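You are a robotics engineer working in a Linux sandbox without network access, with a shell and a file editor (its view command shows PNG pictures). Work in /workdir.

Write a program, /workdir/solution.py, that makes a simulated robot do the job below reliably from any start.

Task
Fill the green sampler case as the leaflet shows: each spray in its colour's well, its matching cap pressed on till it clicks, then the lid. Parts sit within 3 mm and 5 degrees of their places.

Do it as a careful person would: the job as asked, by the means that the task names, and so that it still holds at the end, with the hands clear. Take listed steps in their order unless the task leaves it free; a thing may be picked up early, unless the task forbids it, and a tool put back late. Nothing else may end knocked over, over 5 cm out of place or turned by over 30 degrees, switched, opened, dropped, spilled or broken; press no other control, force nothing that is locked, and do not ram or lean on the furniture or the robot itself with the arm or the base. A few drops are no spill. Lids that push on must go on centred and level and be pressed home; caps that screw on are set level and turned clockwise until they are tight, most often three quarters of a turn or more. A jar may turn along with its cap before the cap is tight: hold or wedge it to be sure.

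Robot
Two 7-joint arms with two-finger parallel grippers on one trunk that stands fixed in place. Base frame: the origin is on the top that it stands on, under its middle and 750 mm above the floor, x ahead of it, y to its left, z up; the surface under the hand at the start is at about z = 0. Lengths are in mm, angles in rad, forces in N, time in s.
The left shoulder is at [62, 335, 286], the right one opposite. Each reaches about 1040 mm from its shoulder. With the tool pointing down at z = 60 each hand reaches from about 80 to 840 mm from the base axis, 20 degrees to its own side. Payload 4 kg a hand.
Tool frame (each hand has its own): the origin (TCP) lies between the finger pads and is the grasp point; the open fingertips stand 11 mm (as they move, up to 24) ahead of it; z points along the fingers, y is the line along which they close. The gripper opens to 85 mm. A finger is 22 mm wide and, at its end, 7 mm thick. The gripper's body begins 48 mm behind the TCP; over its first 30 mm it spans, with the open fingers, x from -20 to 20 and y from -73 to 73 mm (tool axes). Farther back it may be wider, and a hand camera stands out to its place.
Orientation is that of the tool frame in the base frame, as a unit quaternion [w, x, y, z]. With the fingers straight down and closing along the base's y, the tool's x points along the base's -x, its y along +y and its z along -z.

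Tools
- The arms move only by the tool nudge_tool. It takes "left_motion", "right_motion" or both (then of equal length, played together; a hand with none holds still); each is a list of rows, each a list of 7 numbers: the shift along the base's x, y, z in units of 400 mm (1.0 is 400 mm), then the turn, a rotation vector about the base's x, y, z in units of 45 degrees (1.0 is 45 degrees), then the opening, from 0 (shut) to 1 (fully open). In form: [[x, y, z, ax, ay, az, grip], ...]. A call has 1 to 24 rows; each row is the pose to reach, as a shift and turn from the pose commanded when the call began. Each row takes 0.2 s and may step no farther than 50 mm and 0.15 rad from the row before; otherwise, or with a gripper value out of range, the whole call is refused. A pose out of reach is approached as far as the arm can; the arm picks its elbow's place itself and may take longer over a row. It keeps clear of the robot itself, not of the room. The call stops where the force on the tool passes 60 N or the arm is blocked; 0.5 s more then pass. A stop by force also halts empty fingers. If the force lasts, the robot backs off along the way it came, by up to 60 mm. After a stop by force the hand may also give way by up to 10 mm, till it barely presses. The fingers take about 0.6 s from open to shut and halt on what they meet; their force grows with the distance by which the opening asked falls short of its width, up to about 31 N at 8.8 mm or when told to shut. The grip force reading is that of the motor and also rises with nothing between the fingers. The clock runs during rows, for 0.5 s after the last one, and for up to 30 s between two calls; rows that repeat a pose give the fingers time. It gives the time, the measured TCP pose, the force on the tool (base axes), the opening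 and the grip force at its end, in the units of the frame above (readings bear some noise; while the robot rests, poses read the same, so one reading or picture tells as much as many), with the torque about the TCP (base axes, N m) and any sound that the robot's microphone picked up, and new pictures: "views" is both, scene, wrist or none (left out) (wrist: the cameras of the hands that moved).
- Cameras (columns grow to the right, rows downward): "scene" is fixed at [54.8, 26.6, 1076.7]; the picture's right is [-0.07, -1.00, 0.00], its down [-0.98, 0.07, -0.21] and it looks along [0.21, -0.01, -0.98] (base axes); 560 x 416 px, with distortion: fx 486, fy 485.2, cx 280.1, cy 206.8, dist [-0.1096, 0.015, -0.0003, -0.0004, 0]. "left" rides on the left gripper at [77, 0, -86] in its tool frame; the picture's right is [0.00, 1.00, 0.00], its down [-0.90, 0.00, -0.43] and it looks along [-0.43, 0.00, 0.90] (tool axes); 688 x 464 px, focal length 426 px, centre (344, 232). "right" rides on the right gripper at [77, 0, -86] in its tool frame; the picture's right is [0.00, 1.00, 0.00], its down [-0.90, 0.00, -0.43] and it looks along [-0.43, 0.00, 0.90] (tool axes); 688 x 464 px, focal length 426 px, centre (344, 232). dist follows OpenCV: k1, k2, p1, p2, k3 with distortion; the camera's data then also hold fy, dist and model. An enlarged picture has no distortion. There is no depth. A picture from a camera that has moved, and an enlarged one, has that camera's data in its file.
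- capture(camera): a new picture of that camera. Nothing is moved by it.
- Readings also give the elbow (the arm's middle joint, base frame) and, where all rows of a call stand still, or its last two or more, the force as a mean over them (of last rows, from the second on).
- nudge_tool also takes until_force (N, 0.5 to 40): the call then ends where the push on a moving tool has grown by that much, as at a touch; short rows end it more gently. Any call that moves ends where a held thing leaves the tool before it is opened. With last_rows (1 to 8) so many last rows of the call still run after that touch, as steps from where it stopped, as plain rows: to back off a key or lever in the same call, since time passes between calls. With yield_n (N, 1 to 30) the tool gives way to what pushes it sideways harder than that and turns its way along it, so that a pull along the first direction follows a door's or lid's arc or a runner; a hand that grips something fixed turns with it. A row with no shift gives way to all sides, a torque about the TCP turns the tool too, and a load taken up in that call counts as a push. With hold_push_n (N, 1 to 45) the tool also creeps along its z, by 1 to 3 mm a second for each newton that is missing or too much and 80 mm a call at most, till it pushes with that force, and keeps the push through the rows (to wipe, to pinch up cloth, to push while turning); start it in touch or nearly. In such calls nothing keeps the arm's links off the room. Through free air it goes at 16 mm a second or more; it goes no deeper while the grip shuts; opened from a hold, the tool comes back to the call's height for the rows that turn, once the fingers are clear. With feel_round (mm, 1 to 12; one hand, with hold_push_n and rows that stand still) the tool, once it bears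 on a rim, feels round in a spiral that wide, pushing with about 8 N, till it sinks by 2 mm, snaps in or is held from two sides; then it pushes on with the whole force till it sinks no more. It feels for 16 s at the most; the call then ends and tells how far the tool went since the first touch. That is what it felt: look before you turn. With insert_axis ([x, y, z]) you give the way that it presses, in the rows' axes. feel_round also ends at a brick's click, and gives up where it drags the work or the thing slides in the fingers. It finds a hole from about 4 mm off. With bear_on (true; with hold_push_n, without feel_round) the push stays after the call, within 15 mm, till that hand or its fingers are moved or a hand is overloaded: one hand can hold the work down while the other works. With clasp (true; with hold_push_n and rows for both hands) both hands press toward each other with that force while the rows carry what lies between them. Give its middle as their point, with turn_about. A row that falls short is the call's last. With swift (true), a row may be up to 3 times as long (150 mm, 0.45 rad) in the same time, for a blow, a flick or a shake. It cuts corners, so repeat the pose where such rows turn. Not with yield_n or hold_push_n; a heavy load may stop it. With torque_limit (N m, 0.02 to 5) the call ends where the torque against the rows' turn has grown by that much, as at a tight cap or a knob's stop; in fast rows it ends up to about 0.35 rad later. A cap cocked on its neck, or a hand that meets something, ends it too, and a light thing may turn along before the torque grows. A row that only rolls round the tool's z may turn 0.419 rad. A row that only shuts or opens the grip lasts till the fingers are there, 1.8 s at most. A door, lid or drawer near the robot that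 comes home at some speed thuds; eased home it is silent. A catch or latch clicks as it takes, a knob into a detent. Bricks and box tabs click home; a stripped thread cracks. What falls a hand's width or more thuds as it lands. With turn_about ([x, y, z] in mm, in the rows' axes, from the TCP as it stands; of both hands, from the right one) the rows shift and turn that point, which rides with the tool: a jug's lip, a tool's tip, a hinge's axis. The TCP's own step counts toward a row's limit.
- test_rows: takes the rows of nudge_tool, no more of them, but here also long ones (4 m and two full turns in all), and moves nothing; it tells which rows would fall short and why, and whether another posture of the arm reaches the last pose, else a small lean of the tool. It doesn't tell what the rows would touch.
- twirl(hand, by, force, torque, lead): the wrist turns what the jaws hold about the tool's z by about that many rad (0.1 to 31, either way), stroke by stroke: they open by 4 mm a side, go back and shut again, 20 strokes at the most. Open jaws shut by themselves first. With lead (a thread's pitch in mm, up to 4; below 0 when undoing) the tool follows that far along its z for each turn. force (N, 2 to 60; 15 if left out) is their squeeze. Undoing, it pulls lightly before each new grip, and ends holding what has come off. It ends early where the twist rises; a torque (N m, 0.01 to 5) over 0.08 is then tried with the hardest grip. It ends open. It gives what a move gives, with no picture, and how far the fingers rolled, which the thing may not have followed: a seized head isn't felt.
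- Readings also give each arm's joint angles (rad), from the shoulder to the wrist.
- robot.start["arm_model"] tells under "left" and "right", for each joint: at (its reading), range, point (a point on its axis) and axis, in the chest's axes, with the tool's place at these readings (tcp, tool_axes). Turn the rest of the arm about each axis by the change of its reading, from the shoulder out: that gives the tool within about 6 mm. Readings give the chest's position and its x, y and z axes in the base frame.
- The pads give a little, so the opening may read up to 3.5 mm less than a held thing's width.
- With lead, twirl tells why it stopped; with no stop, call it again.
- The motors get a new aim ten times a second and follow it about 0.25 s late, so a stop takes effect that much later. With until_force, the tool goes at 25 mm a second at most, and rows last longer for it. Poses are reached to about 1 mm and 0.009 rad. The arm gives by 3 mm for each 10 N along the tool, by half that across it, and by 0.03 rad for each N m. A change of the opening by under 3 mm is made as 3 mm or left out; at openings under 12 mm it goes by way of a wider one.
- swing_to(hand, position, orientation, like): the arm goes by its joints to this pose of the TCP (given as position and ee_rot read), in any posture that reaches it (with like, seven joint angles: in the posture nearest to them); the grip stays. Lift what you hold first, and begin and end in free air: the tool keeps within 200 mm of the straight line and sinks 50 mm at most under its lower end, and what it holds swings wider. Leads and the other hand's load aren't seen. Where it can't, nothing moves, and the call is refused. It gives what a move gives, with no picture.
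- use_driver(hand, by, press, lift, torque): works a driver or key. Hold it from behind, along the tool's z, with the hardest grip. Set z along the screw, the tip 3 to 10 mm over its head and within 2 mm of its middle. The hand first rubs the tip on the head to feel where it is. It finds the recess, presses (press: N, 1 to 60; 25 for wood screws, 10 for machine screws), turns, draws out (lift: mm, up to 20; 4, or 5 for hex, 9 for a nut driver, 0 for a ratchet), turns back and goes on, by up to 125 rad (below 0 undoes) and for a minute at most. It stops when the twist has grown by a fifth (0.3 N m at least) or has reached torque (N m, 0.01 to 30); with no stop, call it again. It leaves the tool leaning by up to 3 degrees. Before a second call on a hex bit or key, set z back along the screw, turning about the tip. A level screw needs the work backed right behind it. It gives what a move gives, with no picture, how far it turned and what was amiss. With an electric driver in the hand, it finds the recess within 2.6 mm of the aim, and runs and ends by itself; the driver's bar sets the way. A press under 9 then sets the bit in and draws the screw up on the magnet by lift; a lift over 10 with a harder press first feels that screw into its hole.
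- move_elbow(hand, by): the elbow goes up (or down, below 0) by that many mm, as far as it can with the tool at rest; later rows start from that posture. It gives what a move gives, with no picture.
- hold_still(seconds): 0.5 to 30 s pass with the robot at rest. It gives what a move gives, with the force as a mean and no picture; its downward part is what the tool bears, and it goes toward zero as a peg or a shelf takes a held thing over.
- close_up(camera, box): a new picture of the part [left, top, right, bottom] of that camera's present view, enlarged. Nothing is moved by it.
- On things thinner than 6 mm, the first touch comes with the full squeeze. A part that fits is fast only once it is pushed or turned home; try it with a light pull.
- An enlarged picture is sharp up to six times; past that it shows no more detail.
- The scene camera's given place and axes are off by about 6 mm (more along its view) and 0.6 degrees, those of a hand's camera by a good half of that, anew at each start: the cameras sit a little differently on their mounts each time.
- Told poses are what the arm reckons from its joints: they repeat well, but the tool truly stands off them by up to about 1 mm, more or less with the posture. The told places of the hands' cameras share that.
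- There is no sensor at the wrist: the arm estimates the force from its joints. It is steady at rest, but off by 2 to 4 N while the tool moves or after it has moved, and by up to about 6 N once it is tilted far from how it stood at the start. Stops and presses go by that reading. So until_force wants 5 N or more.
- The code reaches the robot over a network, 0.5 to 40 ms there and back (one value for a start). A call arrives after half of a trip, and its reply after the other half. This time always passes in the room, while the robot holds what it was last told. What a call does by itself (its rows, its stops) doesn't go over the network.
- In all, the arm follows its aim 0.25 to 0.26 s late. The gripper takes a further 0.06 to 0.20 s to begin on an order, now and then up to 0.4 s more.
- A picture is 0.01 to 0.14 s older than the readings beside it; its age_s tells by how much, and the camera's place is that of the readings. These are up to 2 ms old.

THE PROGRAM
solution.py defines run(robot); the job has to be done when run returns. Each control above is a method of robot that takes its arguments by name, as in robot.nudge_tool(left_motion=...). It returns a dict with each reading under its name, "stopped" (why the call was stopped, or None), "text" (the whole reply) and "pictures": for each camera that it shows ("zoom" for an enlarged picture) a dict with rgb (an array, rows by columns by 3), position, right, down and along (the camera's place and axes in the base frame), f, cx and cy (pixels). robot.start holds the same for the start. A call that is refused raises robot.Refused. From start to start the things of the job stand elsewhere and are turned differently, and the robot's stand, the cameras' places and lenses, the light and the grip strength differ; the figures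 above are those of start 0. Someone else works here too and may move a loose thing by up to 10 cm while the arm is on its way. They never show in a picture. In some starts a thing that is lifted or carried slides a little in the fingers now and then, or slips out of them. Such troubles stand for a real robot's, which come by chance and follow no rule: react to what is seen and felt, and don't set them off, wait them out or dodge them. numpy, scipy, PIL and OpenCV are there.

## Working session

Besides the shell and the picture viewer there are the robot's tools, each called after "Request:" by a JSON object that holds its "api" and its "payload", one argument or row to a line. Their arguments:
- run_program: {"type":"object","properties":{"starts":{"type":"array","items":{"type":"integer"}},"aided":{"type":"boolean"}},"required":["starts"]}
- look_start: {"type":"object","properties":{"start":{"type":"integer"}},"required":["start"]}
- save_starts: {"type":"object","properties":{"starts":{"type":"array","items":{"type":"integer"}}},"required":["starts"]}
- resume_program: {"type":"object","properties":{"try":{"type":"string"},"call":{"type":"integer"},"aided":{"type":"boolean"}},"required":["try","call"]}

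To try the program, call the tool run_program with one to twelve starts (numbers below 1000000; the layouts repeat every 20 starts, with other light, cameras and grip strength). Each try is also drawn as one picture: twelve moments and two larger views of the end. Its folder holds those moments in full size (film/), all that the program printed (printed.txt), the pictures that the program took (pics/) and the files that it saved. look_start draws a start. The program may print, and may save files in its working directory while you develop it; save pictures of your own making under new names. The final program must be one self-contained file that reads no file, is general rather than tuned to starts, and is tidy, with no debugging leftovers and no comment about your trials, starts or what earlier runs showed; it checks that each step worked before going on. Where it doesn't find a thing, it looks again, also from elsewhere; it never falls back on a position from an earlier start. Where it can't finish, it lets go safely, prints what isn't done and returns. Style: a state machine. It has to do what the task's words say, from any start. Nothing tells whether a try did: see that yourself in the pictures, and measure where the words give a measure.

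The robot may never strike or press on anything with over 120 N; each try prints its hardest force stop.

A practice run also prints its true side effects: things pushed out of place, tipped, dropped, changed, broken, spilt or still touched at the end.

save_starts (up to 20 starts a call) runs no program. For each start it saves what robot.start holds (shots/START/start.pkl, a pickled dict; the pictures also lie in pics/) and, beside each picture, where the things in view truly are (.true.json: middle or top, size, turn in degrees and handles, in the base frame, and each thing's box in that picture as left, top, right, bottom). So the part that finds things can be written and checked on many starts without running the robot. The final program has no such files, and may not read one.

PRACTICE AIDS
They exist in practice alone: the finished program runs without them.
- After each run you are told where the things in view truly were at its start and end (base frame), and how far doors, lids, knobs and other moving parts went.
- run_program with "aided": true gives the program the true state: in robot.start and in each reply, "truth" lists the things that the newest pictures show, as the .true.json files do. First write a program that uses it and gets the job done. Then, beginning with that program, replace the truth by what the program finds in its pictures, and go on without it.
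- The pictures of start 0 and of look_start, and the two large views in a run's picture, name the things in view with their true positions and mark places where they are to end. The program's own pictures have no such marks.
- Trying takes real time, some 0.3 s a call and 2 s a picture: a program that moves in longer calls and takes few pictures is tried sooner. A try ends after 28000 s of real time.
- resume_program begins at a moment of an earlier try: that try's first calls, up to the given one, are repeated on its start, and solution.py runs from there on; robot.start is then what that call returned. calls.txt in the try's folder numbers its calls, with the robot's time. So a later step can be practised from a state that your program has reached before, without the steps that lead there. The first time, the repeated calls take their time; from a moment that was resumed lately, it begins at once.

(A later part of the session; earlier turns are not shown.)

```bash
cd /workdir && cat src/a_base.py src/b_parts.py src/c_fit.py
```

```text
"""Fills the sampler case: insert, five sprays, five caps, lid.

Lengths are in mm. A pose is a 4 x 4 matrix. The hand cameras are calibrated on
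their own fingers; every part is measured by fitting its edges to the pictures.
"""
import copy
import itertools

import cv2
import numpy as np
from scipy.spatial.transform import Rotation

# --------------------------------------------------------------------------- geometry

X, Y, Z = np.eye(3)
inv = np.linalg.inv
norm = np.linalg.norm


def unit(v):
    return v / np.maximum(norm(v, axis=-1, keepdims=True), 1e-9)


def pose(rotation=np.eye(3), position=(0, 0, 0)):
    result = np.eye(4)
    result[:3, :3], result[:3, 3] = rotation, position
    return result


def shift(x=0.0, y=0.0, z=0.0):
    return pose(position=(x, y, z))


def turn(axis, degrees):
    return pose(Rotation.from_rotvec(np.radians(degrees) * np.asarray(axis, float)).as_matrix())


def twist(six):
    return pose(Rotation.from_rotvec(six[3:]).as_matrix(), six[:3])


def apply(frame, points):
    return np.asarray(points, float) @ frame[:3, :3].T + frame[:3, 3]


def rotvec(rotation):
    return Rotation.from_matrix(rotation).as_rotvec()


def untwist(frame):
    return np.r_[frame[:3, 3], rotvec(frame[:3, :3])]


def nudged(frame, six):
    """A frame shifted along and turned about its parent's axes, the turn being about its own origin."""
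    return pose(Rotation.from_rotvec(six[3:]).as_matrix() @ frame[:3, :3], frame[:3, 3] + six[:3])


def difference(start, end):
    """The nudge that leads from one frame to another."""
    return np.r_[end[:3, 3] - start[:3, 3], rotvec(end[:3, :3] @ start[:3, :3].T)]


def adjoint(frame):
    """Turns a twist given in a frame into the same twist in its parent."""
    rotation = frame[:3, :3]
    return np.block([[rotation, np.cross(frame[:3, 3], rotation.T).T], [np.zeros((3, 3)), rotation]])


def moved(frame, by):
    return shift(*by) @ frame


def heading(frame):
    """The direction of a frame's x axis about the vertical, in degrees."""
    return np.degrees(np.arctan2(frame[1, 0], frame[0, 0]))


def level(position, yaw):
    return shift(*position) @ turn(Z, yaw)


def along(position, axis, hint=Z):
    """A frame with its z along the axis and its x as near to the hint as can be."""
    z = unit(np.asarray(axis, float))
    if abs(z @ hint) > 0.99:
        hint = X if abs(z[0]) < 0.7 else Y
    y = unit(np.cross(z, hint))
    return pose(np.c_[np.cross(y, z), y, z], position)


def angle(a, b):
    return np.degrees(np.arccos(np.clip(unit(a) @ unit(b), -1, 1)))


def grid(*ranges):
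    return np.array(list(itertools.product(*ranges)), float)


# --------------------------------------------------------------------------- the hand and solids

NOMINAL_MOUNT = shift(77.0, 0.0, -85.6) @ turn(Y, -25.48) @ turn(Z, 90)
DOWN = turn(Y, 180)
OPEN = 85.0

COLOURS = ("yellow", "pink", "purple", "blue", "orange")


def fingertip(gap):
    """How far the fingertips stand ahead of the TCP."""
    return 11.4 + 54.0 * (np.sqrt(1 - ((gap / 2 - 5.1) / 57.15) ** 2) - 0.755)


def hand_hulls(gap):
    """Corner points of the convex pieces of both fingers, in the tool frame."""
    tip, y = fingertip(gap), gap / 2
    pad = [(x, y + t, z) for t in (0, 7) for x, z in
           ((11, tip - 38), (11, tip - 3), (10, tip - 1), (8, tip), (-8, tip), (-10, tip - 1), (-11, tip - 3), (-11, tip - 38))]
    back = [(x, y + t, tip + z) for x in (-7.5, 7.5) for t, z in ((7, -5), (11, -5), (14, -12), (15, -42), (0, -42))]
    links = [(x, b, c) for x in (-16, 16) for b, c in
             ((y + 1, tip - 42), (y + 27, tip - 42), (66 + gap / 11, -70), (66 + gap / 11, -92), (6, -92))]
    return [np.array(piece, float) * (1, s, 1) for piece in (pad, back, links) for s in (1, -1)]


def hand_balls(gap):
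    """The hand as balls (x, y, z, radius) in the tool frame; fine ones at the fingertips."""
    tip, y = fingertip(gap), gap / 2
    rim = [(x, tip - 1) for x in (-7, -3.5, 0, 3.5, 7)] + [(x, tip - z) for x in (-10, 10) for z in (1, 4, 7, 11, 15, 20, 25, 31, 37)]
    balls = [(x, y + t, z, 1.0) for x, z in rim for t in (1, 3.5, 6)]
    balls += [(x, y + 4, tip - z, 4.0) for x in (-4, 4) for z in (6, 14, 22, 30)]
    balls += [(x, y + 10, tip - z, 4.0) for x in (-4, 4) for z in (10, 16, 22, 28, 34)]
    for s in np.linspace(0, 1, 5):
        balls += [(x, (y + 18) * (1 - s) + (57 + gap / 11) * s, (tip - 49) * (1 - s) - 78 * s, 9.0) for x in (-7, 7)]
        balls += [(x, (y + 8) * (1 - s) + 14 * s, (tip - 46) * (1 - s) - 78 * s, 8.0) for x in (-12, 12)]
    balls += [(0, 14, -68, 20), (0, 28, -90, 22), (-42, 8, -101, 16), (-42, 8, -116, 16), (86, 6, -104, 19),
              (55, 0, -120, 10), (66, 28, -158, 21), (66, 0, -158, 21)]
    balls = np.array(balls, float)
    wrist = [(0, 0, -z, 41) for z in (122, 150, 180, 210, 240)] + [(0, 0, -z, 52) for z in (275, 310)]
    return np.vstack([balls, balls * (1, -1, 1, 1), wrist])


class Solid:
    """A box or a cylinder about the middle of a frame, for keeping clear of."""

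    def __init__(self, frame, size, round_=False):
        self.frame, self.half, self.round = frame, np.asarray(size, float) / 2, round_

    def distance(self, points):
        local = np.abs((points - self.frame[:3, 3]) @ self.frame[:3, :3])
        if self.round:
            over = np.stack([np.hypot(local[..., 0], local[..., 1]), local[..., 2]], -1) - self.half[1:]
        else:
            over = local - self.half
        return norm(np.maximum(over, 0), axis=-1) + np.minimum(over.max(-1), 0)

    def blocks(self, points, eye):
        """Which of the points it hides from the eye."""
        start, end = apply(inv(self.frame), points), apply(inv(self.frame), eye)
        crossings = np.array([(s * self.half - start) / (end - start + 1e-9) for s in (-1, 1)])
        enters, leaves = crossings.min(0).max(-1), crossings.max(0).min(-1)
        return (enters < leaves) & (leaves > 0) & (enters < 1)

    def corners(self):
        if self.round:
            ring = np.linspace(0, 2 * np.pi, 24, endpoint=False)
            local = np.array([(np.cos(a), np.sin(a), z) for a in ring for z in (-1, 1)])
        else:
            local = grid((-1, 1), (-1, 1), (-1, 1))
        return apply(self.frame, local * self.half)

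    def balls(self):
        radius = min(self.half.min(), 8.0)
        spans = [np.linspace(radius - h, h - radius, 1 + int(np.ceil(2 * (h - radius) / 12))) for h in self.half]
        points = apply(self.frame, grid(*spans))
        return np.c_[points, np.full(len(points), radius)]


def clearance(balls, frames, solids):
    """For each frame, the least distance of the balls, given in that frame, from the solids."""
    frames = np.reshape(frames, (-1, 4, 4))
    points = balls[:, :3] @ frames[:, :3, :3].transpose(0, 2, 1) + frames[:, None, :3, 3]
    least = np.full(len(frames), 60.0)
    middle = balls[:, :3].mean(0)
    spread = norm(balls[:, :3] - middle, axis=1).max() + balls[:, 3].max()
    centres = frames[:, :3, :3] @ middle + frames[:, :3, 3]
    for solid in solids:
        near = solid.distance(centres) - spread < least
        if near.any():
            least[near] = np.minimum(least[near], (solid.distance(points[near]) - balls[:, 3]).min(1))
    return least


TABLE = Solid(shift(0, 0, -100), (4000, 4000, 200))
FIXTURES = [Solid(shift(830, 0, 500), (200, 4000, 2000)),       # the wall behind the table
            Solid(shift(0, 0, 550), (90, 90, 1100), True),      # the trunk
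            Solid(shift(0, 0, 115), (200, 70, 60)),
            Solid(shift(60, 330, 170), (98, 98, 340), True),    # the bases of the arms
            Solid(shift(60, -330, 170), (98, 98, 340), True)]


# --------------------------------------------------------------------------- pictures and edge fitting

# What marks an edge or a probe: one of the five colours (0 to 4), or one of these.
GREEN, GOLD, WOOD, LIGHT, ANY = range(5, 10)
HUES = ((54, 12, 0.5), (340, 22, 0.24), (272, 24, 0.28), (224, 18, 0.38), (18, 11, 0.55))  # middle, reach, saturation


def ramp(value, low, high):
    return np.clip((value - low) / (high - low), 0, 1)


def tints(rgb):
    """For each pixel, how much it has of each mark from the first colour to LIGHT."""
    hue, saturation, value = np.moveaxis(cv2.cvtColor(np.float32(rgb / 255), cv2.COLOR_RGB2HSV), -1, 0)

    def within(middle, reach, least):
        off = np.abs((hue - middle + 180) % 360 - 180)
        return ramp(off, reach + 2, reach - 2) * ramp(saturation, least - 0.07, least + 0.07) * ramp(value, 0.04, 0.1)

    red, green, blue = np.moveaxis(rgb, -1, 0)
    greenness = (green - np.maximum(red, 0.9 * blue)) / (green + red + 20)
    return np.stack([within(*colour) for colour in HUES] + [
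        ramp(greenness + 0.08 * ramp(value, 0.3, 0.0), 0.01, 0.05) * ramp(value, 0.6, 0.45), within(37, 8, 0.55),
        ramp((red - blue) / (red + 20), 0.1, 0.45), value], -1)


def told_camera(picture):
    u, _, vt = np.linalg.svd(np.c_[picture["right"], picture["down"], picture["along"]])
    return pose(u @ vt, picture["position"])


class View:
    """A picture with its calibrated camera and the pixels that the hand hides."""

    def __init__(self, picture, told_mount, mount):
        self.tool = told_camera(picture) @ inv(told_mount)
        self.remount(mount)
        self.rgb = np.asarray(picture["rgb"], np.float32)
        self.size = np.array(self.rgb.shape[1::-1])
        self.f = picture["f"]
        self.centre = np.array([picture["cx"], picture["cy"]]) - 0.5
        self.hidden, self.blockers = np.zeros(self.rgb.shape[:2], np.uint8), []
        self.tints = tints(cv2.GaussianBlur(self.rgb, (0, 0), 0.8))

    def remount(self, mount):
        self.mount, self.camera = mount, self.tool @ mount

    @property
    def eye(self):
        return self.camera[:3, 3]

    def from_tool(self):
        """The same picture, seen in the frame of the tool."""
        view = copy.copy(self)
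        view.camera, view.blockers = self.mount, []
        return view

    def local(self, points):
        return (np.asarray(points, float) - self.eye) @ self.camera[:3, :3]

    def project(self, points):
        local = self.local(points)
        return self.f * local[..., :2] / np.maximum(local[..., 2:], 5.0) + self.centre

    def ray(self, pixels):
        flat = (np.asarray(pixels, float) - self.centre) / self.f
        return unit(np.concatenate([flat, np.ones_like(flat[..., :1])], -1) @ self.camera[:3, :3].T)

    def at_height(self, pixels, z):
        ray = self.ray(pixels)
        return self.eye + ray * (z - self.eye[2]) / np.minimum(ray[..., 2:], -0.02)

    def pixel_size(self, point):
        return max(self.local(point)[2], 5.0) / self.f

    def shows(self, pixels, border=2):
        inside = np.all((pixels >= border) & (pixels <= self.size - 1 - border), -1)
        index = np.clip(np.round(pixels), 0, self.size - 1).astype(int)
        return inside & (self.hidden[index[..., 1], index[..., 0]] == 0)

    def reaches(self, points):
        """Which of the points no solid hides."""
        return ~np.any([np.zeros(points.shape[:-1], bool)] + [solid.blocks(points, self.eye) for solid in self.blockers], 0)

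    def read(self, image, pixels):
        index = np.clip(np.round(pixels), 0, self.size - 1).astype(int)
        return image[index[..., 1], index[..., 0]]

    def outline(self, points):
        """The pixels that the hull of these points covers."""
        mask = np.zeros_like(self.hidden)
        pixels = np.clip(self.project(points), -2e4, 2e4).astype(np.float32)
        cv2.fillConvexPoly(mask, np.round(cv2.convexHull(pixels)).astype(np.int32), 1)
        return mask

    def steep(self, degrees=42):
        """The same picture without the parts that look across the table, where things hide each other."""
        view = copy.copy(self)
        pixels = np.stack(np.meshgrid(*map(np.arange, self.size)), -1)
        view.hidden = self.hidden | (self.ray(pixels)[..., 2] > -np.cos(np.radians(degrees)))
        return view

    def without(self, solids):
        """The same picture with all that these solids cover hidden as well."""
        view = copy.copy(self)
        for solid in solids:
            view.hidden = view.hidden | self.outline(solid.corners())
        return view

    def among(self, solids):
        """The same picture with solids that hide what lies behind them."""
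        view = copy.copy(self)
        view.blockers = self.blockers + list(solids)
        return view


def segment(start, end, side, mark, spacing=2.0):
    """Samples of a straight edge: point, tangent, a way to the edge's marked side, mark."""
    start, end = np.asarray(start, float), np.asarray(end, float)
    count = max(2, int(norm(end - start) / spacing))
    points = start + (np.arange(count)[:, None] + 0.5) / count * (end - start)
    return np.c_[points, np.tile(np.r_[unit(end - start), side, mark], (count, 1))]


def rectangle(middle, half_x, half_y, outward, mark, trim=1.5, spacing=2.0):
    middle = np.asarray(middle, float)
    sides = [(X, half_x, Y, half_y), (Y, half_y, X, half_x)]
    return np.vstack([segment(middle + s * a * u - (b - trim) * v, middle + s * a * u + (b - trim) * v,
                              outward * s * u, mark, spacing) for u, a, v, b in sides for s in (1, -1)])


def profiles(view, pixels, normals, offsets):
    """The colours across each edge, averaged a little along it."""
    tangents = normals[:, ::-1] * (1, -1)
    line = pixels[:, None] + offsets[None, :, None] * normals[:, None]
    return np.mean([cv2.remap(view.rgb, (line + s * tangents[:, None]).astype(np.float32), None,
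                              cv2.INTER_LINEAR, borderMode=cv2.BORDER_REPLICATE) for s in (-1.5, 0, 1.5)], 0)


def find_edges(view, pixels, normals, marks, reach):
    """For each sample, how far along its normal the edge lies, and how strong it is."""
    step, pad = 0.5, 6
    count = int(np.ceil(reach / step)) + 1
    offsets = step * np.arange(-count - pad, count + pad + 1)
    rgb = cv2.GaussianBlur(profiles(view, pixels, normals, offsets), (7, 1), 1.2)

    def rise(values, over):
        return values[:, pad + over:len(offsets) - pad + over] - values[:, pad - over:-pad - over]

    grey = rgb.mean(2)
    tinted = np.take_along_axis(tints(rgb), np.minimum(marks, LIGHT)[:, None, None], 2)[..., 0]
    score = norm(rise(rgb, 2), axis=2) / 1.7
    score = np.where(marks[:, None] < LIGHT, score * ramp(rise(tinted, pad), 0.1, 0.5), score)
    score = np.where(marks[:, None] == LIGHT, rise(grey, 2), score) / (grey.mean(1, keepdims=True) + 25)
    offsets = offsets[pad:-pad]
    left, middle, right = score[:, :-2], score[:, 1:-1], score[:, 2:]
    peaks = middle * ((middle >= left) & (middle > right))
    best = np.argmax(peaks * np.exp(-0.7 * (offsets[1:-1] / reach) ** 2), 1)
    rows = np.arange(len(best))
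    a, b, c = left[rows, best], middle[rows, best], right[rows, best]
    fine = np.clip(0.5 * (a - c) / np.minimum(a - 2 * b + c, -1e-6), -0.5, 0.5)
    return offsets[1:-1][best] + step * fine, peaks[rows, best]


def match(shape, frame, view, reach):
    """Offsets (mm) from the shape's edges to those in the picture, and how a nudge of it changes them."""
    edges = shape(apply(inv(frame), view.eye))
    points = apply(frame, edges[:, :3])
    pixels = view.project(points)
    tangents = view.project(apply(frame, edges[:, :3] + 0.1 * edges[:, 3:6])) - pixels
    normals = unit(tangents[:, ::-1] * (1, -1))
    side = view.project(apply(frame, edges[:, :3] + 0.1 * edges[:, 6:9])) - pixels
    normals *= np.where((normals * side).sum(1) < 0, -1, 1)[:, None]
    local = view.local(points)
    scale = np.maximum(local[:, 2], 5.0) / view.f
    seen = view.shows(pixels + 2 * normals) & view.shows(pixels - 2 * normals) & (local[:, 2] > 20)
    seen &= (norm(tangents, axis=1) * scale > 0.02) & view.reaches(points)
    if not seen.any():
        return np.zeros((0, 9))
    edges, pixels, normals, local, scale = (a[seen] for a in (edges, pixels, normals, local, scale))
    offset, strength = find_edges(view, pixels, normals, edges[:, 9].astype(int), max(reach / np.median(scale), 2.0))
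    push = np.c_[normals, -(normals * local[:, :2]).sum(1) / local[:, 2]] @ view.camera[:3, :3].T
    weight = np.clip((strength - 0.02) / 0.06, 0, 1)
    return np.c_[push, np.cross(edges[:, :3] @ frame[:3, :3].T, push), offset * scale, weight, scale]


def settle(jacobian, data, reach, spread, away):
    """The robust least-squares step for matched edges, and the share of them that it explains."""
    offset, weight, scale = data[:, 6:9].T
    stiffness = np.diag(1 / np.asarray(spread) ** 2)
    noise = np.maximum(reach / 6, 0.4 * scale)
    step = np.zeros(len(spread))
    for widen in (4, 2, 1.5, 1, 1):
        rest = (offset - jacobian @ step) / (widen * noise)
        weighted = jacobian.T * weight / (1 + rest ** 2) ** 2 / noise ** 2 * min(1.0, 60 / len(data))
        step = np.linalg.solve(weighted @ jacobian + stiffness, weighted @ offset - stiffness @ away)
    close = np.abs(offset - jacobian @ step) < np.maximum(0.3, 1.2 * scale)
    return step, float(np.mean(close & (weight > 0.3)))


def fit(shape, frame, views, slack, reaches):
    """Moves a shape onto its edges in the views.

    slack says how far it may be off (mm along and degrees about the views' axes), reaches how
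    far the edges are sought in each round. Returns the pose, the share of the visible
    edge that was found, and the number of samples that were visible.
    """
    start, share, count = frame, 0.0, 0
    for reach in reaches:
        data = np.vstack([match(shape, frame, view, reach) for view in views])
        if len(data) < 8:
            return frame, 0.0, len(data)
        step, share = settle(data[:, :6], data, reach, np.r_[slack[:3], np.radians(slack[3:])], difference(start, frame))
        frame, count = nudged(frame, step), len(data)
    return frame, share, count


def probe(probes, frames, views):
    """For each frame, how well probes (point, normal, mark, weight) agree with the views.

    It is the share of the positive probes that show their mark, less that of the negative ones.
    """
    marks, weights = probes[:, 6].astype(int), probes[:, 7]
    turned = frames[:, :3, :3].transpose(0, 2, 1)
    points, normals = probes[:, :3] @ turned + frames[:, None, :3, 3], probes[:, 3:6] @ turned
    found, seen = np.zeros((2,) + points.shape[:2])
    for view in views:
        pixels = view.project(points)
        facing = (normals * unit(view.eye - points)).sum(-1) >= 0.3 * norm(probes[:, 3:6], axis=1)
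        shown = view.shows(pixels) & facing & view.reaches(points)
        index = np.clip(np.round(pixels), 0, view.size - 1).astype(int)
        found += shown * view.tints[index[..., 1], index[..., 0], marks]
        seen += shown
    plus, minus = np.maximum(weights, 0), np.maximum(-weights, 0)
    doubt = 0.1 * plus.sum()
    return found @ plus / (seen @ plus + doubt) - (found @ minus + doubt / 2) / (seen @ minus + doubt)


def peaks(frames, scores, apart, count):
    """The best frames that lie apart from each other."""
    chosen = []
    while len(chosen) < count and len(scores) and scores.max() > 0:
        best = frames[np.argmax(scores)]
        chosen.append(best)
        scores = np.where(norm(frames[:, :3, 3] - best[:3, 3], axis=1) < apart, 0, scores)
    return chosen


def arranged(places, attitudes):
    """All frames with one of the places and one of the attitudes."""
    frames = np.tile(np.array(attitudes), (len(places), 1, 1, 1))
    frames[..., :3, 3] += np.reshape(places, (-1, 1, 3))
    return frames.reshape(-1, 4, 4)
```

```bash
cd /workdir && cat src/d_see.py src/d_things.py
```

```text
# --------------------------------------------------------------------------- the cameras on their fingers


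def finger_edges(_eye):
    """The edges of the two open pads, in the tool frame."""
    return np.vstack([edge for s in (1, -1) for edge in (
        segment((-10.4, s * 42.6, -12), (-10.4, s * 42.6, 6), -X, LIGHT, 1),
        segment((-7, s * 42.6, 11.7), (7, s * 42.6, 11.7), Z, LIGHT, 1),
        segment((10.45, s * 43.2, 9.8), (10.45, s * 49, 9.8), Z, ANY, 0.7),
        segment((11.45, s * 44.15, -25), (11.45, s * 44.15, 6), s * Y, LIGHT, 1),
        segment((11.45, s * 49.24, -25), (11.45, s * 49.24, -2), -s * Y, LIGHT, 1),
        segment((11.45, s * 44.8, -25.65), (11.45, s * 49, -25.65), Z, ANY, 0.5))])


def camera_mount(views):
    """Where a camera truly sits on its hand, from pictures with open fingers; None if unsure."""
    views = [view.from_tool() for view in views]
    for view in views:
        view.hidden = np.zeros_like(view.hidden)
    grey = cv2.GaussianBlur(np.mean([np.log(view.rgb.mean(2) + 20) for view in views], 0), (0, 0), 2.0)
    edges = finger_edges(None)
    edges = edges[edges[:, 9] == LIGHT][::3]
    view, best = views[0], np.zeros(3)
    for spread, step in ((np.array([9, 9, 24]), 1.5), (np.array([2, 2, 3]), 0.5)):
        shifts = best + grid(*(np.arange(-s, s + 0.1, step) for s in spread))
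        tried = edges[:, :3] + (shifts @ view.mount[:3, :3].T)[:, None]
        bright, dark = (view.read(grey, view.project(tried + s * edges[:, 6:9])) for s in (1.2, -1.2))
        best = shifts[np.argmax(np.clip(bright - dark, -0.3, 0.3).mean(1))]
    seen, share, _ = fit(finger_edges, shift(*(view.mount[:3, :3] @ best)), views, (9, 9, 9, 0.5, 0.5, 0.5),
                         (1.5, 1, 0.6, 0.6))
    return inv(seen) @ view.mount if share > 0.7 else None



def sharpen_mount(views, board):
    """A better camera place, from the fingers and the board's rim together."""
    first, frame = views[0].mount, board.frame
    bare = [view.from_tool() for view in views]
    spread = np.r_[3, 3, 3, np.radians((0.5, 0.5, 0.5)), 5, 5, 0.5, np.radians((0.03, 0.03, 1))]
    for reach in (4, 3, 2, 1.5, 1, 1):
        data, jacobian = [], []
        for view, close in zip(views, bare):
            close.camera, close.hidden = view.mount, np.zeros_like(view.hidden)
            fingers, wood = match(finger_edges, np.eye(4), close, 0.6), match(board.edges, frame, view, reach)
            data += [fingers, wood]
            jacobian += [np.c_[-fingers[:, :6], np.zeros((len(fingers), 6))],
                         np.c_[-wood[:, :6] @ adjoint(moved(view.tool, -frame[:3, 3])), wood[:, :6]]]
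        away = np.r_[untwist(views[0].mount @ inv(first)), difference(board.frame, frame)]
        step, _ = settle(np.vstack(jacobian), np.vstack(data), reach, spread, away)
        mount, frame = twist(step[:6]) @ views[0].mount, nudged(frame, step[6:])
        for view in views:
            view.remount(mount)
    return views[0].mount


# --------------------------------------------------------------------------- the things of the job


def probes_at(points, mark, weight, normals=(0, 0, 0)):
    points = np.reshape(points, (-1, 3))
    return np.c_[points, np.broadcast_to(normals, points.shape), np.tile((mark, weight), (len(points), 1))]


def circle(count):
    turns = np.arange(count) * 2 * np.pi / count
    return np.c_[np.cos(turns), np.sin(turns), np.zeros(count)]


def box_outline(size, eye):
    """The edges of a box that stand against the background."""
    half, edges = size / 2, []
    for i, j, k in ((0, 1, 2), (1, 2, 0), (2, 0, 1)):
        for a, b in grid((-1, 1), (-1, 1)):
            if (a * eye[j] > half[j]) != (b * eye[k] > half[k]):
                middle, run = half * (a * np.eye(3)[j] + b * np.eye(3)[k]), (half[i] - 1.5) * np.eye(3)[i]
                edges.append(segment(middle - run, middle + run, -unit(middle), GREEN, 3.0))
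    return np.vstack(edges)


def flanks(radius, low, high, eye, mark):
    """The two lines along which a cylinder about z stands against the background."""
    bearing, spread = np.arctan2(eye[1], eye[0]), np.arccos(min(1.0, radius / max(norm(eye[:2]), 1e-6)))
    outs = [np.array([np.cos(a), np.sin(a), 0]) for a in (bearing - spread, bearing + spread)]
    edges = np.vstack([segment(radius * out + low * Z, radius * out + high * Z, -out, mark, 0.8) for out in outs])
    return edges if spread > 0.9 else edges[:0]


def arc(radius, z, eye, side, mark, *faces):
    """The part of a circle about z where each face (radial, axial, least cosine) turns to the eye."""
    outs = circle(int(7 * radius))
    points = radius * outs + z * Z
    sight, keep = unit(eye - points), np.ones(len(outs), bool)
    for radial, axial, least in faces:
        keep &= (unit(radial * outs + axial * Z) * sight).sum(1) > least
    return np.c_[points, np.cross(Z, outs), side[0] * outs + side[1] * Z, np.full(len(outs), mark)][keep]


def rim(radius, z, eye, mark, face, other):
    """The part of the corner between two faces of a round thing that stands against the background."""
    side = -unit(np.add(face, other))
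    return np.vstack([arc(radius, z, eye, side, mark, (*a, 0.0), (-b[0], -b[1], 0.0))
                      for a, b in ((face, other), (other, face))])


class Thing:
    """Something on the table: its looks, its bulk and where it was last seen.

    The frame is at its middle. Coarse probes find it; its edges then give the exact pose.
    """

    name, size, round = "", np.zeros(3), False
    mark, step, yaws = GREEN, 8.0, range(0, 180, 9)
    slack, reaches, restarts, enough = (6, 6, 1, 1, 1, 4), (8, 5, 3, 2, 1), (), 0.9

    def __init__(self):
        self.frame = None

    @property
    def place(self):
        return self.frame[:3, 3]

    def solid(self, frame=None):
        return Solid(self.frame if frame is None else frame, self.size, self.round)

    def solids(self):
        return [self.solid()]

    def lies(self):
        return abs(self.frame[2, 2]) < 0.7

    def held_edges(self, eye, _gap):
        return self.edges(eye)

    def spots(self, views, z):
        """The places at a height that show this thing's mark in some view."""
        found = [view.at_height(np.argwhere((view.tints[..., self.mark] > 0.5) & (view.hidden == 0))[::2, ::-1], z)
                 for view in views]
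        cells = np.unique(np.round(np.vstack(found)[:, :2] / self.step), axis=0) * self.step
        cells = cells[np.all((cells > (30, -430)) & (cells < (730, 620)), 1)]
        return np.c_[cells, np.zeros(len(cells))]

    def resting(self, views, board, attitudes, height):
        """Frames in these attitudes, that high over the board or the table, where the views suggest."""
        places = []
        for floor in (0, Board.TOP):
            spots = self.spots(views, floor + height)
            places.append(spots[board.floor(spots, (-3, 3)[floor > 0]) == floor] + (floor + height) * Z)
        return arranged(np.vstack(places), attitudes)

    def guesses(self, views, board):
        """Families of frames to try, each with the merit that one of them has to reach."""
        return [(self.resting(views, board, [turn(Z, yaw) for yaw in self.yaws], self.size[2] / 2), self.enough)]

    def refine(self, frame, views):
        """The pose near this one that suits the views best, and how well it does."""
        first = fit(self.edges, frame, views, self.slack, self.reaches)
        again = [fit(self.edges, first[0] @ shift(*by), views, self.slack, self.reaches[2:]) for by in self.restarts]
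        frame, share, seen = max([first] + again, key=lambda result: result[1])
        return frame, (share + probe(self.probes, frame[None], views)[0]) * (seen >= 25)

    def find(self, views, board):
        """The pose that suits the views best and how well it does; or None and 0."""
        nudges = grid(*[np.linspace(-self.step, self.step, 5)] * 2, (0,))
        best = None, 0.0
        for frames, enough in self.guesses(views, board):
            scores = [probe(self.probes, frames[i:i + 2000], views) for i in range(0, len(frames), 2000)]
            for guess in peaks(frames, np.concatenate([[]] + scores), self.size.min(), 2):
                near = arranged(nudges + guess[:3, 3], [turn(Z, a * self.yaws.step) @ pose(guess[:3, :3])
                                                        for a in np.linspace(-0.6, 0.6, 5)])
                frame, merit = self.refine(near[np.argmax(probe(self.probes, near, views))], views)
                if merit > max(best[1], enough):
                    best = frame, merit
        return best


class Board(Thing):
    """The grey board with its wooden rim; x runs from its left end to its right."""

    TOP = 9.0
    name, size, yaws = "board", np.array([680.0, 265.0, TOP]), range(-102, -77, 2)
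    slack = (6, 6, 0.3, 0.05, 0.05, 1)
    probes = np.vstack([probes_at(rectangle(4.5 * Z, 336 - inset, 128.5 - inset, 1, ANY, 12, 40)[:, :3], WOOD, weight)
                        for inset, weight in ((0, 1), (10, -0.5))])

    def guesses(self, views, board):
        places = grid(np.arange(220, 400, 6), np.arange(-70, 140, 7), (4.5,))
        return [(arranged(places, [turn(Z, yaw) for yaw in self.yaws]), 0.8)]

    def edges(self, _eye):
        return rectangle(4.5 * Z, 332, 124.5, 1, WOOD, spacing=6)

    def rings(self):
        """The middles of the wooden rings that the sprays stand in."""
        return apply(self.frame, grid(-108.2 - 48 * np.arange(5), (-57.4,), (10.5,)))

    def solids(self):
        return [self.solid()] + [Solid(shift(*ring), (28, 28, 12), True) for ring in self.rings()]

    def floor(self, points, margin=0.0):
        """The height of what lies under these points."""
        local = np.abs(apply(inv(self.frame), points)[..., :2])
        return self.TOP * np.all(local <= self.size[:2] / 2 + margin, -1)


class Leaflet(Thing):
    """The sheet that leans back on its stand; the frame is at the middle of its foot, x to the back."""

    SHEET = turn(Y, 27)
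    name, size, yaws, step = "leaflet", np.array([12.0, 420.0, 297.0]), range(-12, 13, 3), 10.0
    slack = (8, 8, 0.3, 0.1, 0.5, 2)
    probes = np.vstack([probes_at(apply(turn(Y, 27), grid((0,), ys, zs)), GREEN, weight) for ys, zs, weight in (
        ((-185, -130, -70), (58, 80), 1), ((-35, 20, 85), (55, 90), 1), ((120, 185), (65, 78), 1),
        ((-185, -130, -70), (38, 101), -1), ((-205, -53, 101, 206), (60, 80), -1), ((-150, -50, 50, 150), (8, -12), -1))])

    def guesses(self, views, board):
        places = grid(np.arange(400, 600, 6), np.arange(-180, 200, 8), (0,))
        return [(arranged(places, [turn(Z, yaw) for yaw in self.yaws]), 1.0)]

    def edges(self, _eye):
        up = self.SHEET[:3, 2]
        return np.vstack([segment(-208 * Y, 208 * Y, up, LIGHT, 6)] + [
            segment(210 * s * Y, 210 * s * Y + 200 * up, -s * Y, ANY, 6) for s in (1, -1)])

    def solid(self, frame=None):
        return Solid(self.frame @ self.SHEET @ shift(4, 0, 148.5), self.size + (0, 8, 4))

    def solids(self):
        return [self.solid()] + [Solid(self.frame @ shift(x, 0, z / 2), (2 * (195 - x), 428, z))
                                 for x, z in ((115, 75), (135, 150), (160, 240))]


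class Case(Thing):
    name, size = "case", np.array([178.0, 50.0, 32.0])
    slack, restarts = (6, 6, 1, 0.1, 0.2, 4), ((4, 0), (-4, 0), (0, 3), (0, -3))
    probes = np.vstack([probes_at(grid((-82, -40, 0, 40, 82), (-18, 18), (-14, 16)), GREEN, 1),
                        probes_at(grid((-80, -30, 30, 80), (-33, 33), (-16, 16)), GREEN, -1),
                        probes_at(grid((-97, 97), (-15, 15), (-16, 16)), GREEN, -1)])

    def edges(self, eye):
        return box_outline(self.size, eye)

    def rim_edges(self, _eye):
        return np.vstack([rectangle(16 * Z, 89 - wall, 25 - wall, 1, ANY) for wall in (0, 3)])


class Lid(Thing):
    name, size, enough = "lid", np.array([178.0, 50.0, 70.0]), 1.15
    slack, restarts = (6, 6, 2, 4, 4, 4), ((7.5, 0), (-7.5, 0), (15, 0), (-15, 0), (0, 7), (0, -7))
    probes = np.vstack([probes_at(grid((-70, -35, 0, 35, 70), (-9, 9), (35,)), GREEN, 1),
                        probes_at(grid((-82, -50, 50, 82), (-18, 18), (-33,)), GREEN, 1),
                        probes_at(grid((-80, -30, 30, 80), (-33, 33), (-35, 35)), GREEN, -1),
                        probes_at(grid((-97, 97), (-15, 15), (-35, 35)), GREEN, -1)])

    def top_edges(self, _eye):
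        """Both sides of the gold line."""
        return np.vstack([rectangle(35 * Z, 81.35 + 0.7 * s, 18 + 0.7 * s, -s, LIGHT, 2.5) for s in (1, -1)])

    def edges(self, eye):
        return np.vstack([box_outline(self.size, eye), self.top_edges(eye)])


class Insert(Thing):
    """The foam block; x runs from the yellow well to the orange one."""

    PITCH, WELL_FLOOR = 32.0, -3.0
    name, size, mark, step, yaws = "insert", np.array([170.8, 42.8, 46.0]), 2, 4.0, range(0, 360, 6)
    slack, reaches, enough = (4, 4, 2, 5, 5, 3), (5, 4, 3, 2, 1, 1), 0.7
    probes = np.vstack([probes_at(grid((32 * (i - 2) - 6, 32 * (i - 2) + 6), (-15, 15), (23,)), i, 1) for i in range(5)])

    def guesses(self, views, board):
        spots = self.spots(views, 54) + 31 * Z
        return [(arranged(spots, [turn(Z, yaw) @ shift(y=15) for yaw in self.yaws]), self.enough)]

    def edges(self, _eye):
        return np.vstack([rectangle((self.PITCH * (i - 2), y, 23), 11.03, 3.72, -1, i, 1.2, 1.5)
                          for i in range(5) for y in (15.13, -15.13)])

    def held_edges(self, eye, gap):
        """The whole block gets narrower in a grip."""
        return self.edges(eye) * np.r_[1, (gap + 0.2) / self.size[1], np.ones(8)]

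    def seat(self, mark):
        """The pose of a spray in its well."""
        return self.frame @ shift(self.PITCH * (mark - 2), 0, self.WELL_FLOOR + 35)


class Spray(Thing):
    """z runs from its foot to its head."""

    BANDS = ((-20.0, -3.4), (8.0, 15.0))
    size, round, step, yaws = np.array([16.0, 16.0, 70.0]), True, 3.0, range(0, 360, 10)
    slack, reaches = (3, 3, 0.5, 0.5, 0.5, 4), (2, 1.5, 1, 0.6)

    def __init__(self, mark):
        super().__init__()
        self.mark, self.name = mark, f"{COLOURS[mark]} spray"
        outs = circle(10)
        self.probes = np.vstack(
            [probes_at(8 * outs + z * Z, mark, weight, outs) for z, weight in ((-15, 1), (-8, 1), (11.5, 1), (2.3, -1))]
            + [probes_at(5.8 * outs + 22 * Z, GOLD, 0.5, outs), probes_at(35 * Z, mark, -4),
               probes_at(12 * outs - 8 * Z, mark, -0.3)])

    def guesses(self, views, board):
        standing = arranged(self.spots(views, Board.TOP + 25) + (Board.TOP + 35) * Z, [np.eye(4)])
        lying = self.resting(views, board, [turn(Z, yaw) @ turn(Y, 90) @ shift(z=12) for yaw in self.yaws], 8)
        ringed = arranged(board.rings() + 29 * Z, [np.eye(4)])
        return [(ringed, 0.55), (standing, self.enough), (lying, 1.05)]

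    def edges(self, eye):
        side = (1, 0, 0.25)
        edges = [flanks(5.85, 18, 25.5, eye, GOLD), flanks(5, 27, 33.5, eye, ANY), rim(5, 34.2, eye, ANY, (1, 0), (1, 1)),
                 rim(4.2, 35, eye, ANY, (1, 1), (0, 1)), arc(5.85, 17, eye, (0, 1), GOLD, side)]
        for low, high in self.BANDS:
            edges += [flanks(8, low + 0.5, high - 0.5, eye, self.mark), arc(8, low, eye, (0, 1), self.mark, side),
                      arc(8, high, eye, (0, -1), self.mark, side)]
        return np.vstack(edges)

    def crown(self):
        """The pose of its cap when that is on."""
        return self.frame @ shift(z=28)


class Cap(Thing):
    """z runs from its open end to its closed one."""

    size, round, step, yaws = np.array([17.0, 17.0, 22.0]), True, 2.5, range(0, 180, 15)
    slack, reaches, enough = (3, 3, 0.3, 0.3, 0.3, 10), (3, 2, 1.5, 1, 0.6), 0.75

    def __init__(self, mark):
        super().__init__()
        self.mark, self.name = mark, f"{COLOURS[mark]} cap"
        outs = circle(6)
        self.probes = np.vstack([probes_at(r * outs + z * s * Z, mark, weight) for s in (1, -1)
                                 for r, z, weight in ((6.5, 9, 1), (11.5, 7, -1), (5, 14, -1))])

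    def guesses(self, views, board):
        lying = self.resting(views, board, [turn(Z, yaw) @ turn(Y, 90) for yaw in self.yaws], 8.5)
        return [(lying, self.enough), (self.resting(views, board, [np.eye(4)], 11), self.enough)]

    def edges(self, eye):
        return np.vstack([flanks(8.5, -10.5, 9.5, eye, self.mark), rim(8.5, -11, eye, self.mark, (0, -1), (1, 0)),
                          rim(8.5, 10, eye, self.mark, (1, 0), (1, 1)), rim(7.5, 11, eye, self.mark, (1, 1), (0, 1))])

    def held_edges(self, eye, _gap):
        """Between the pads it lies in shade, and its ends may glare."""
        return np.c_[self.edges(eye)[:, :9], np.full(len(self.edges(eye)), ANY)]

    def bore_edges(self, eye):
        return arc(6.15, -11, eye, (1, 0), ANY, (0, -1, 0.1))
```

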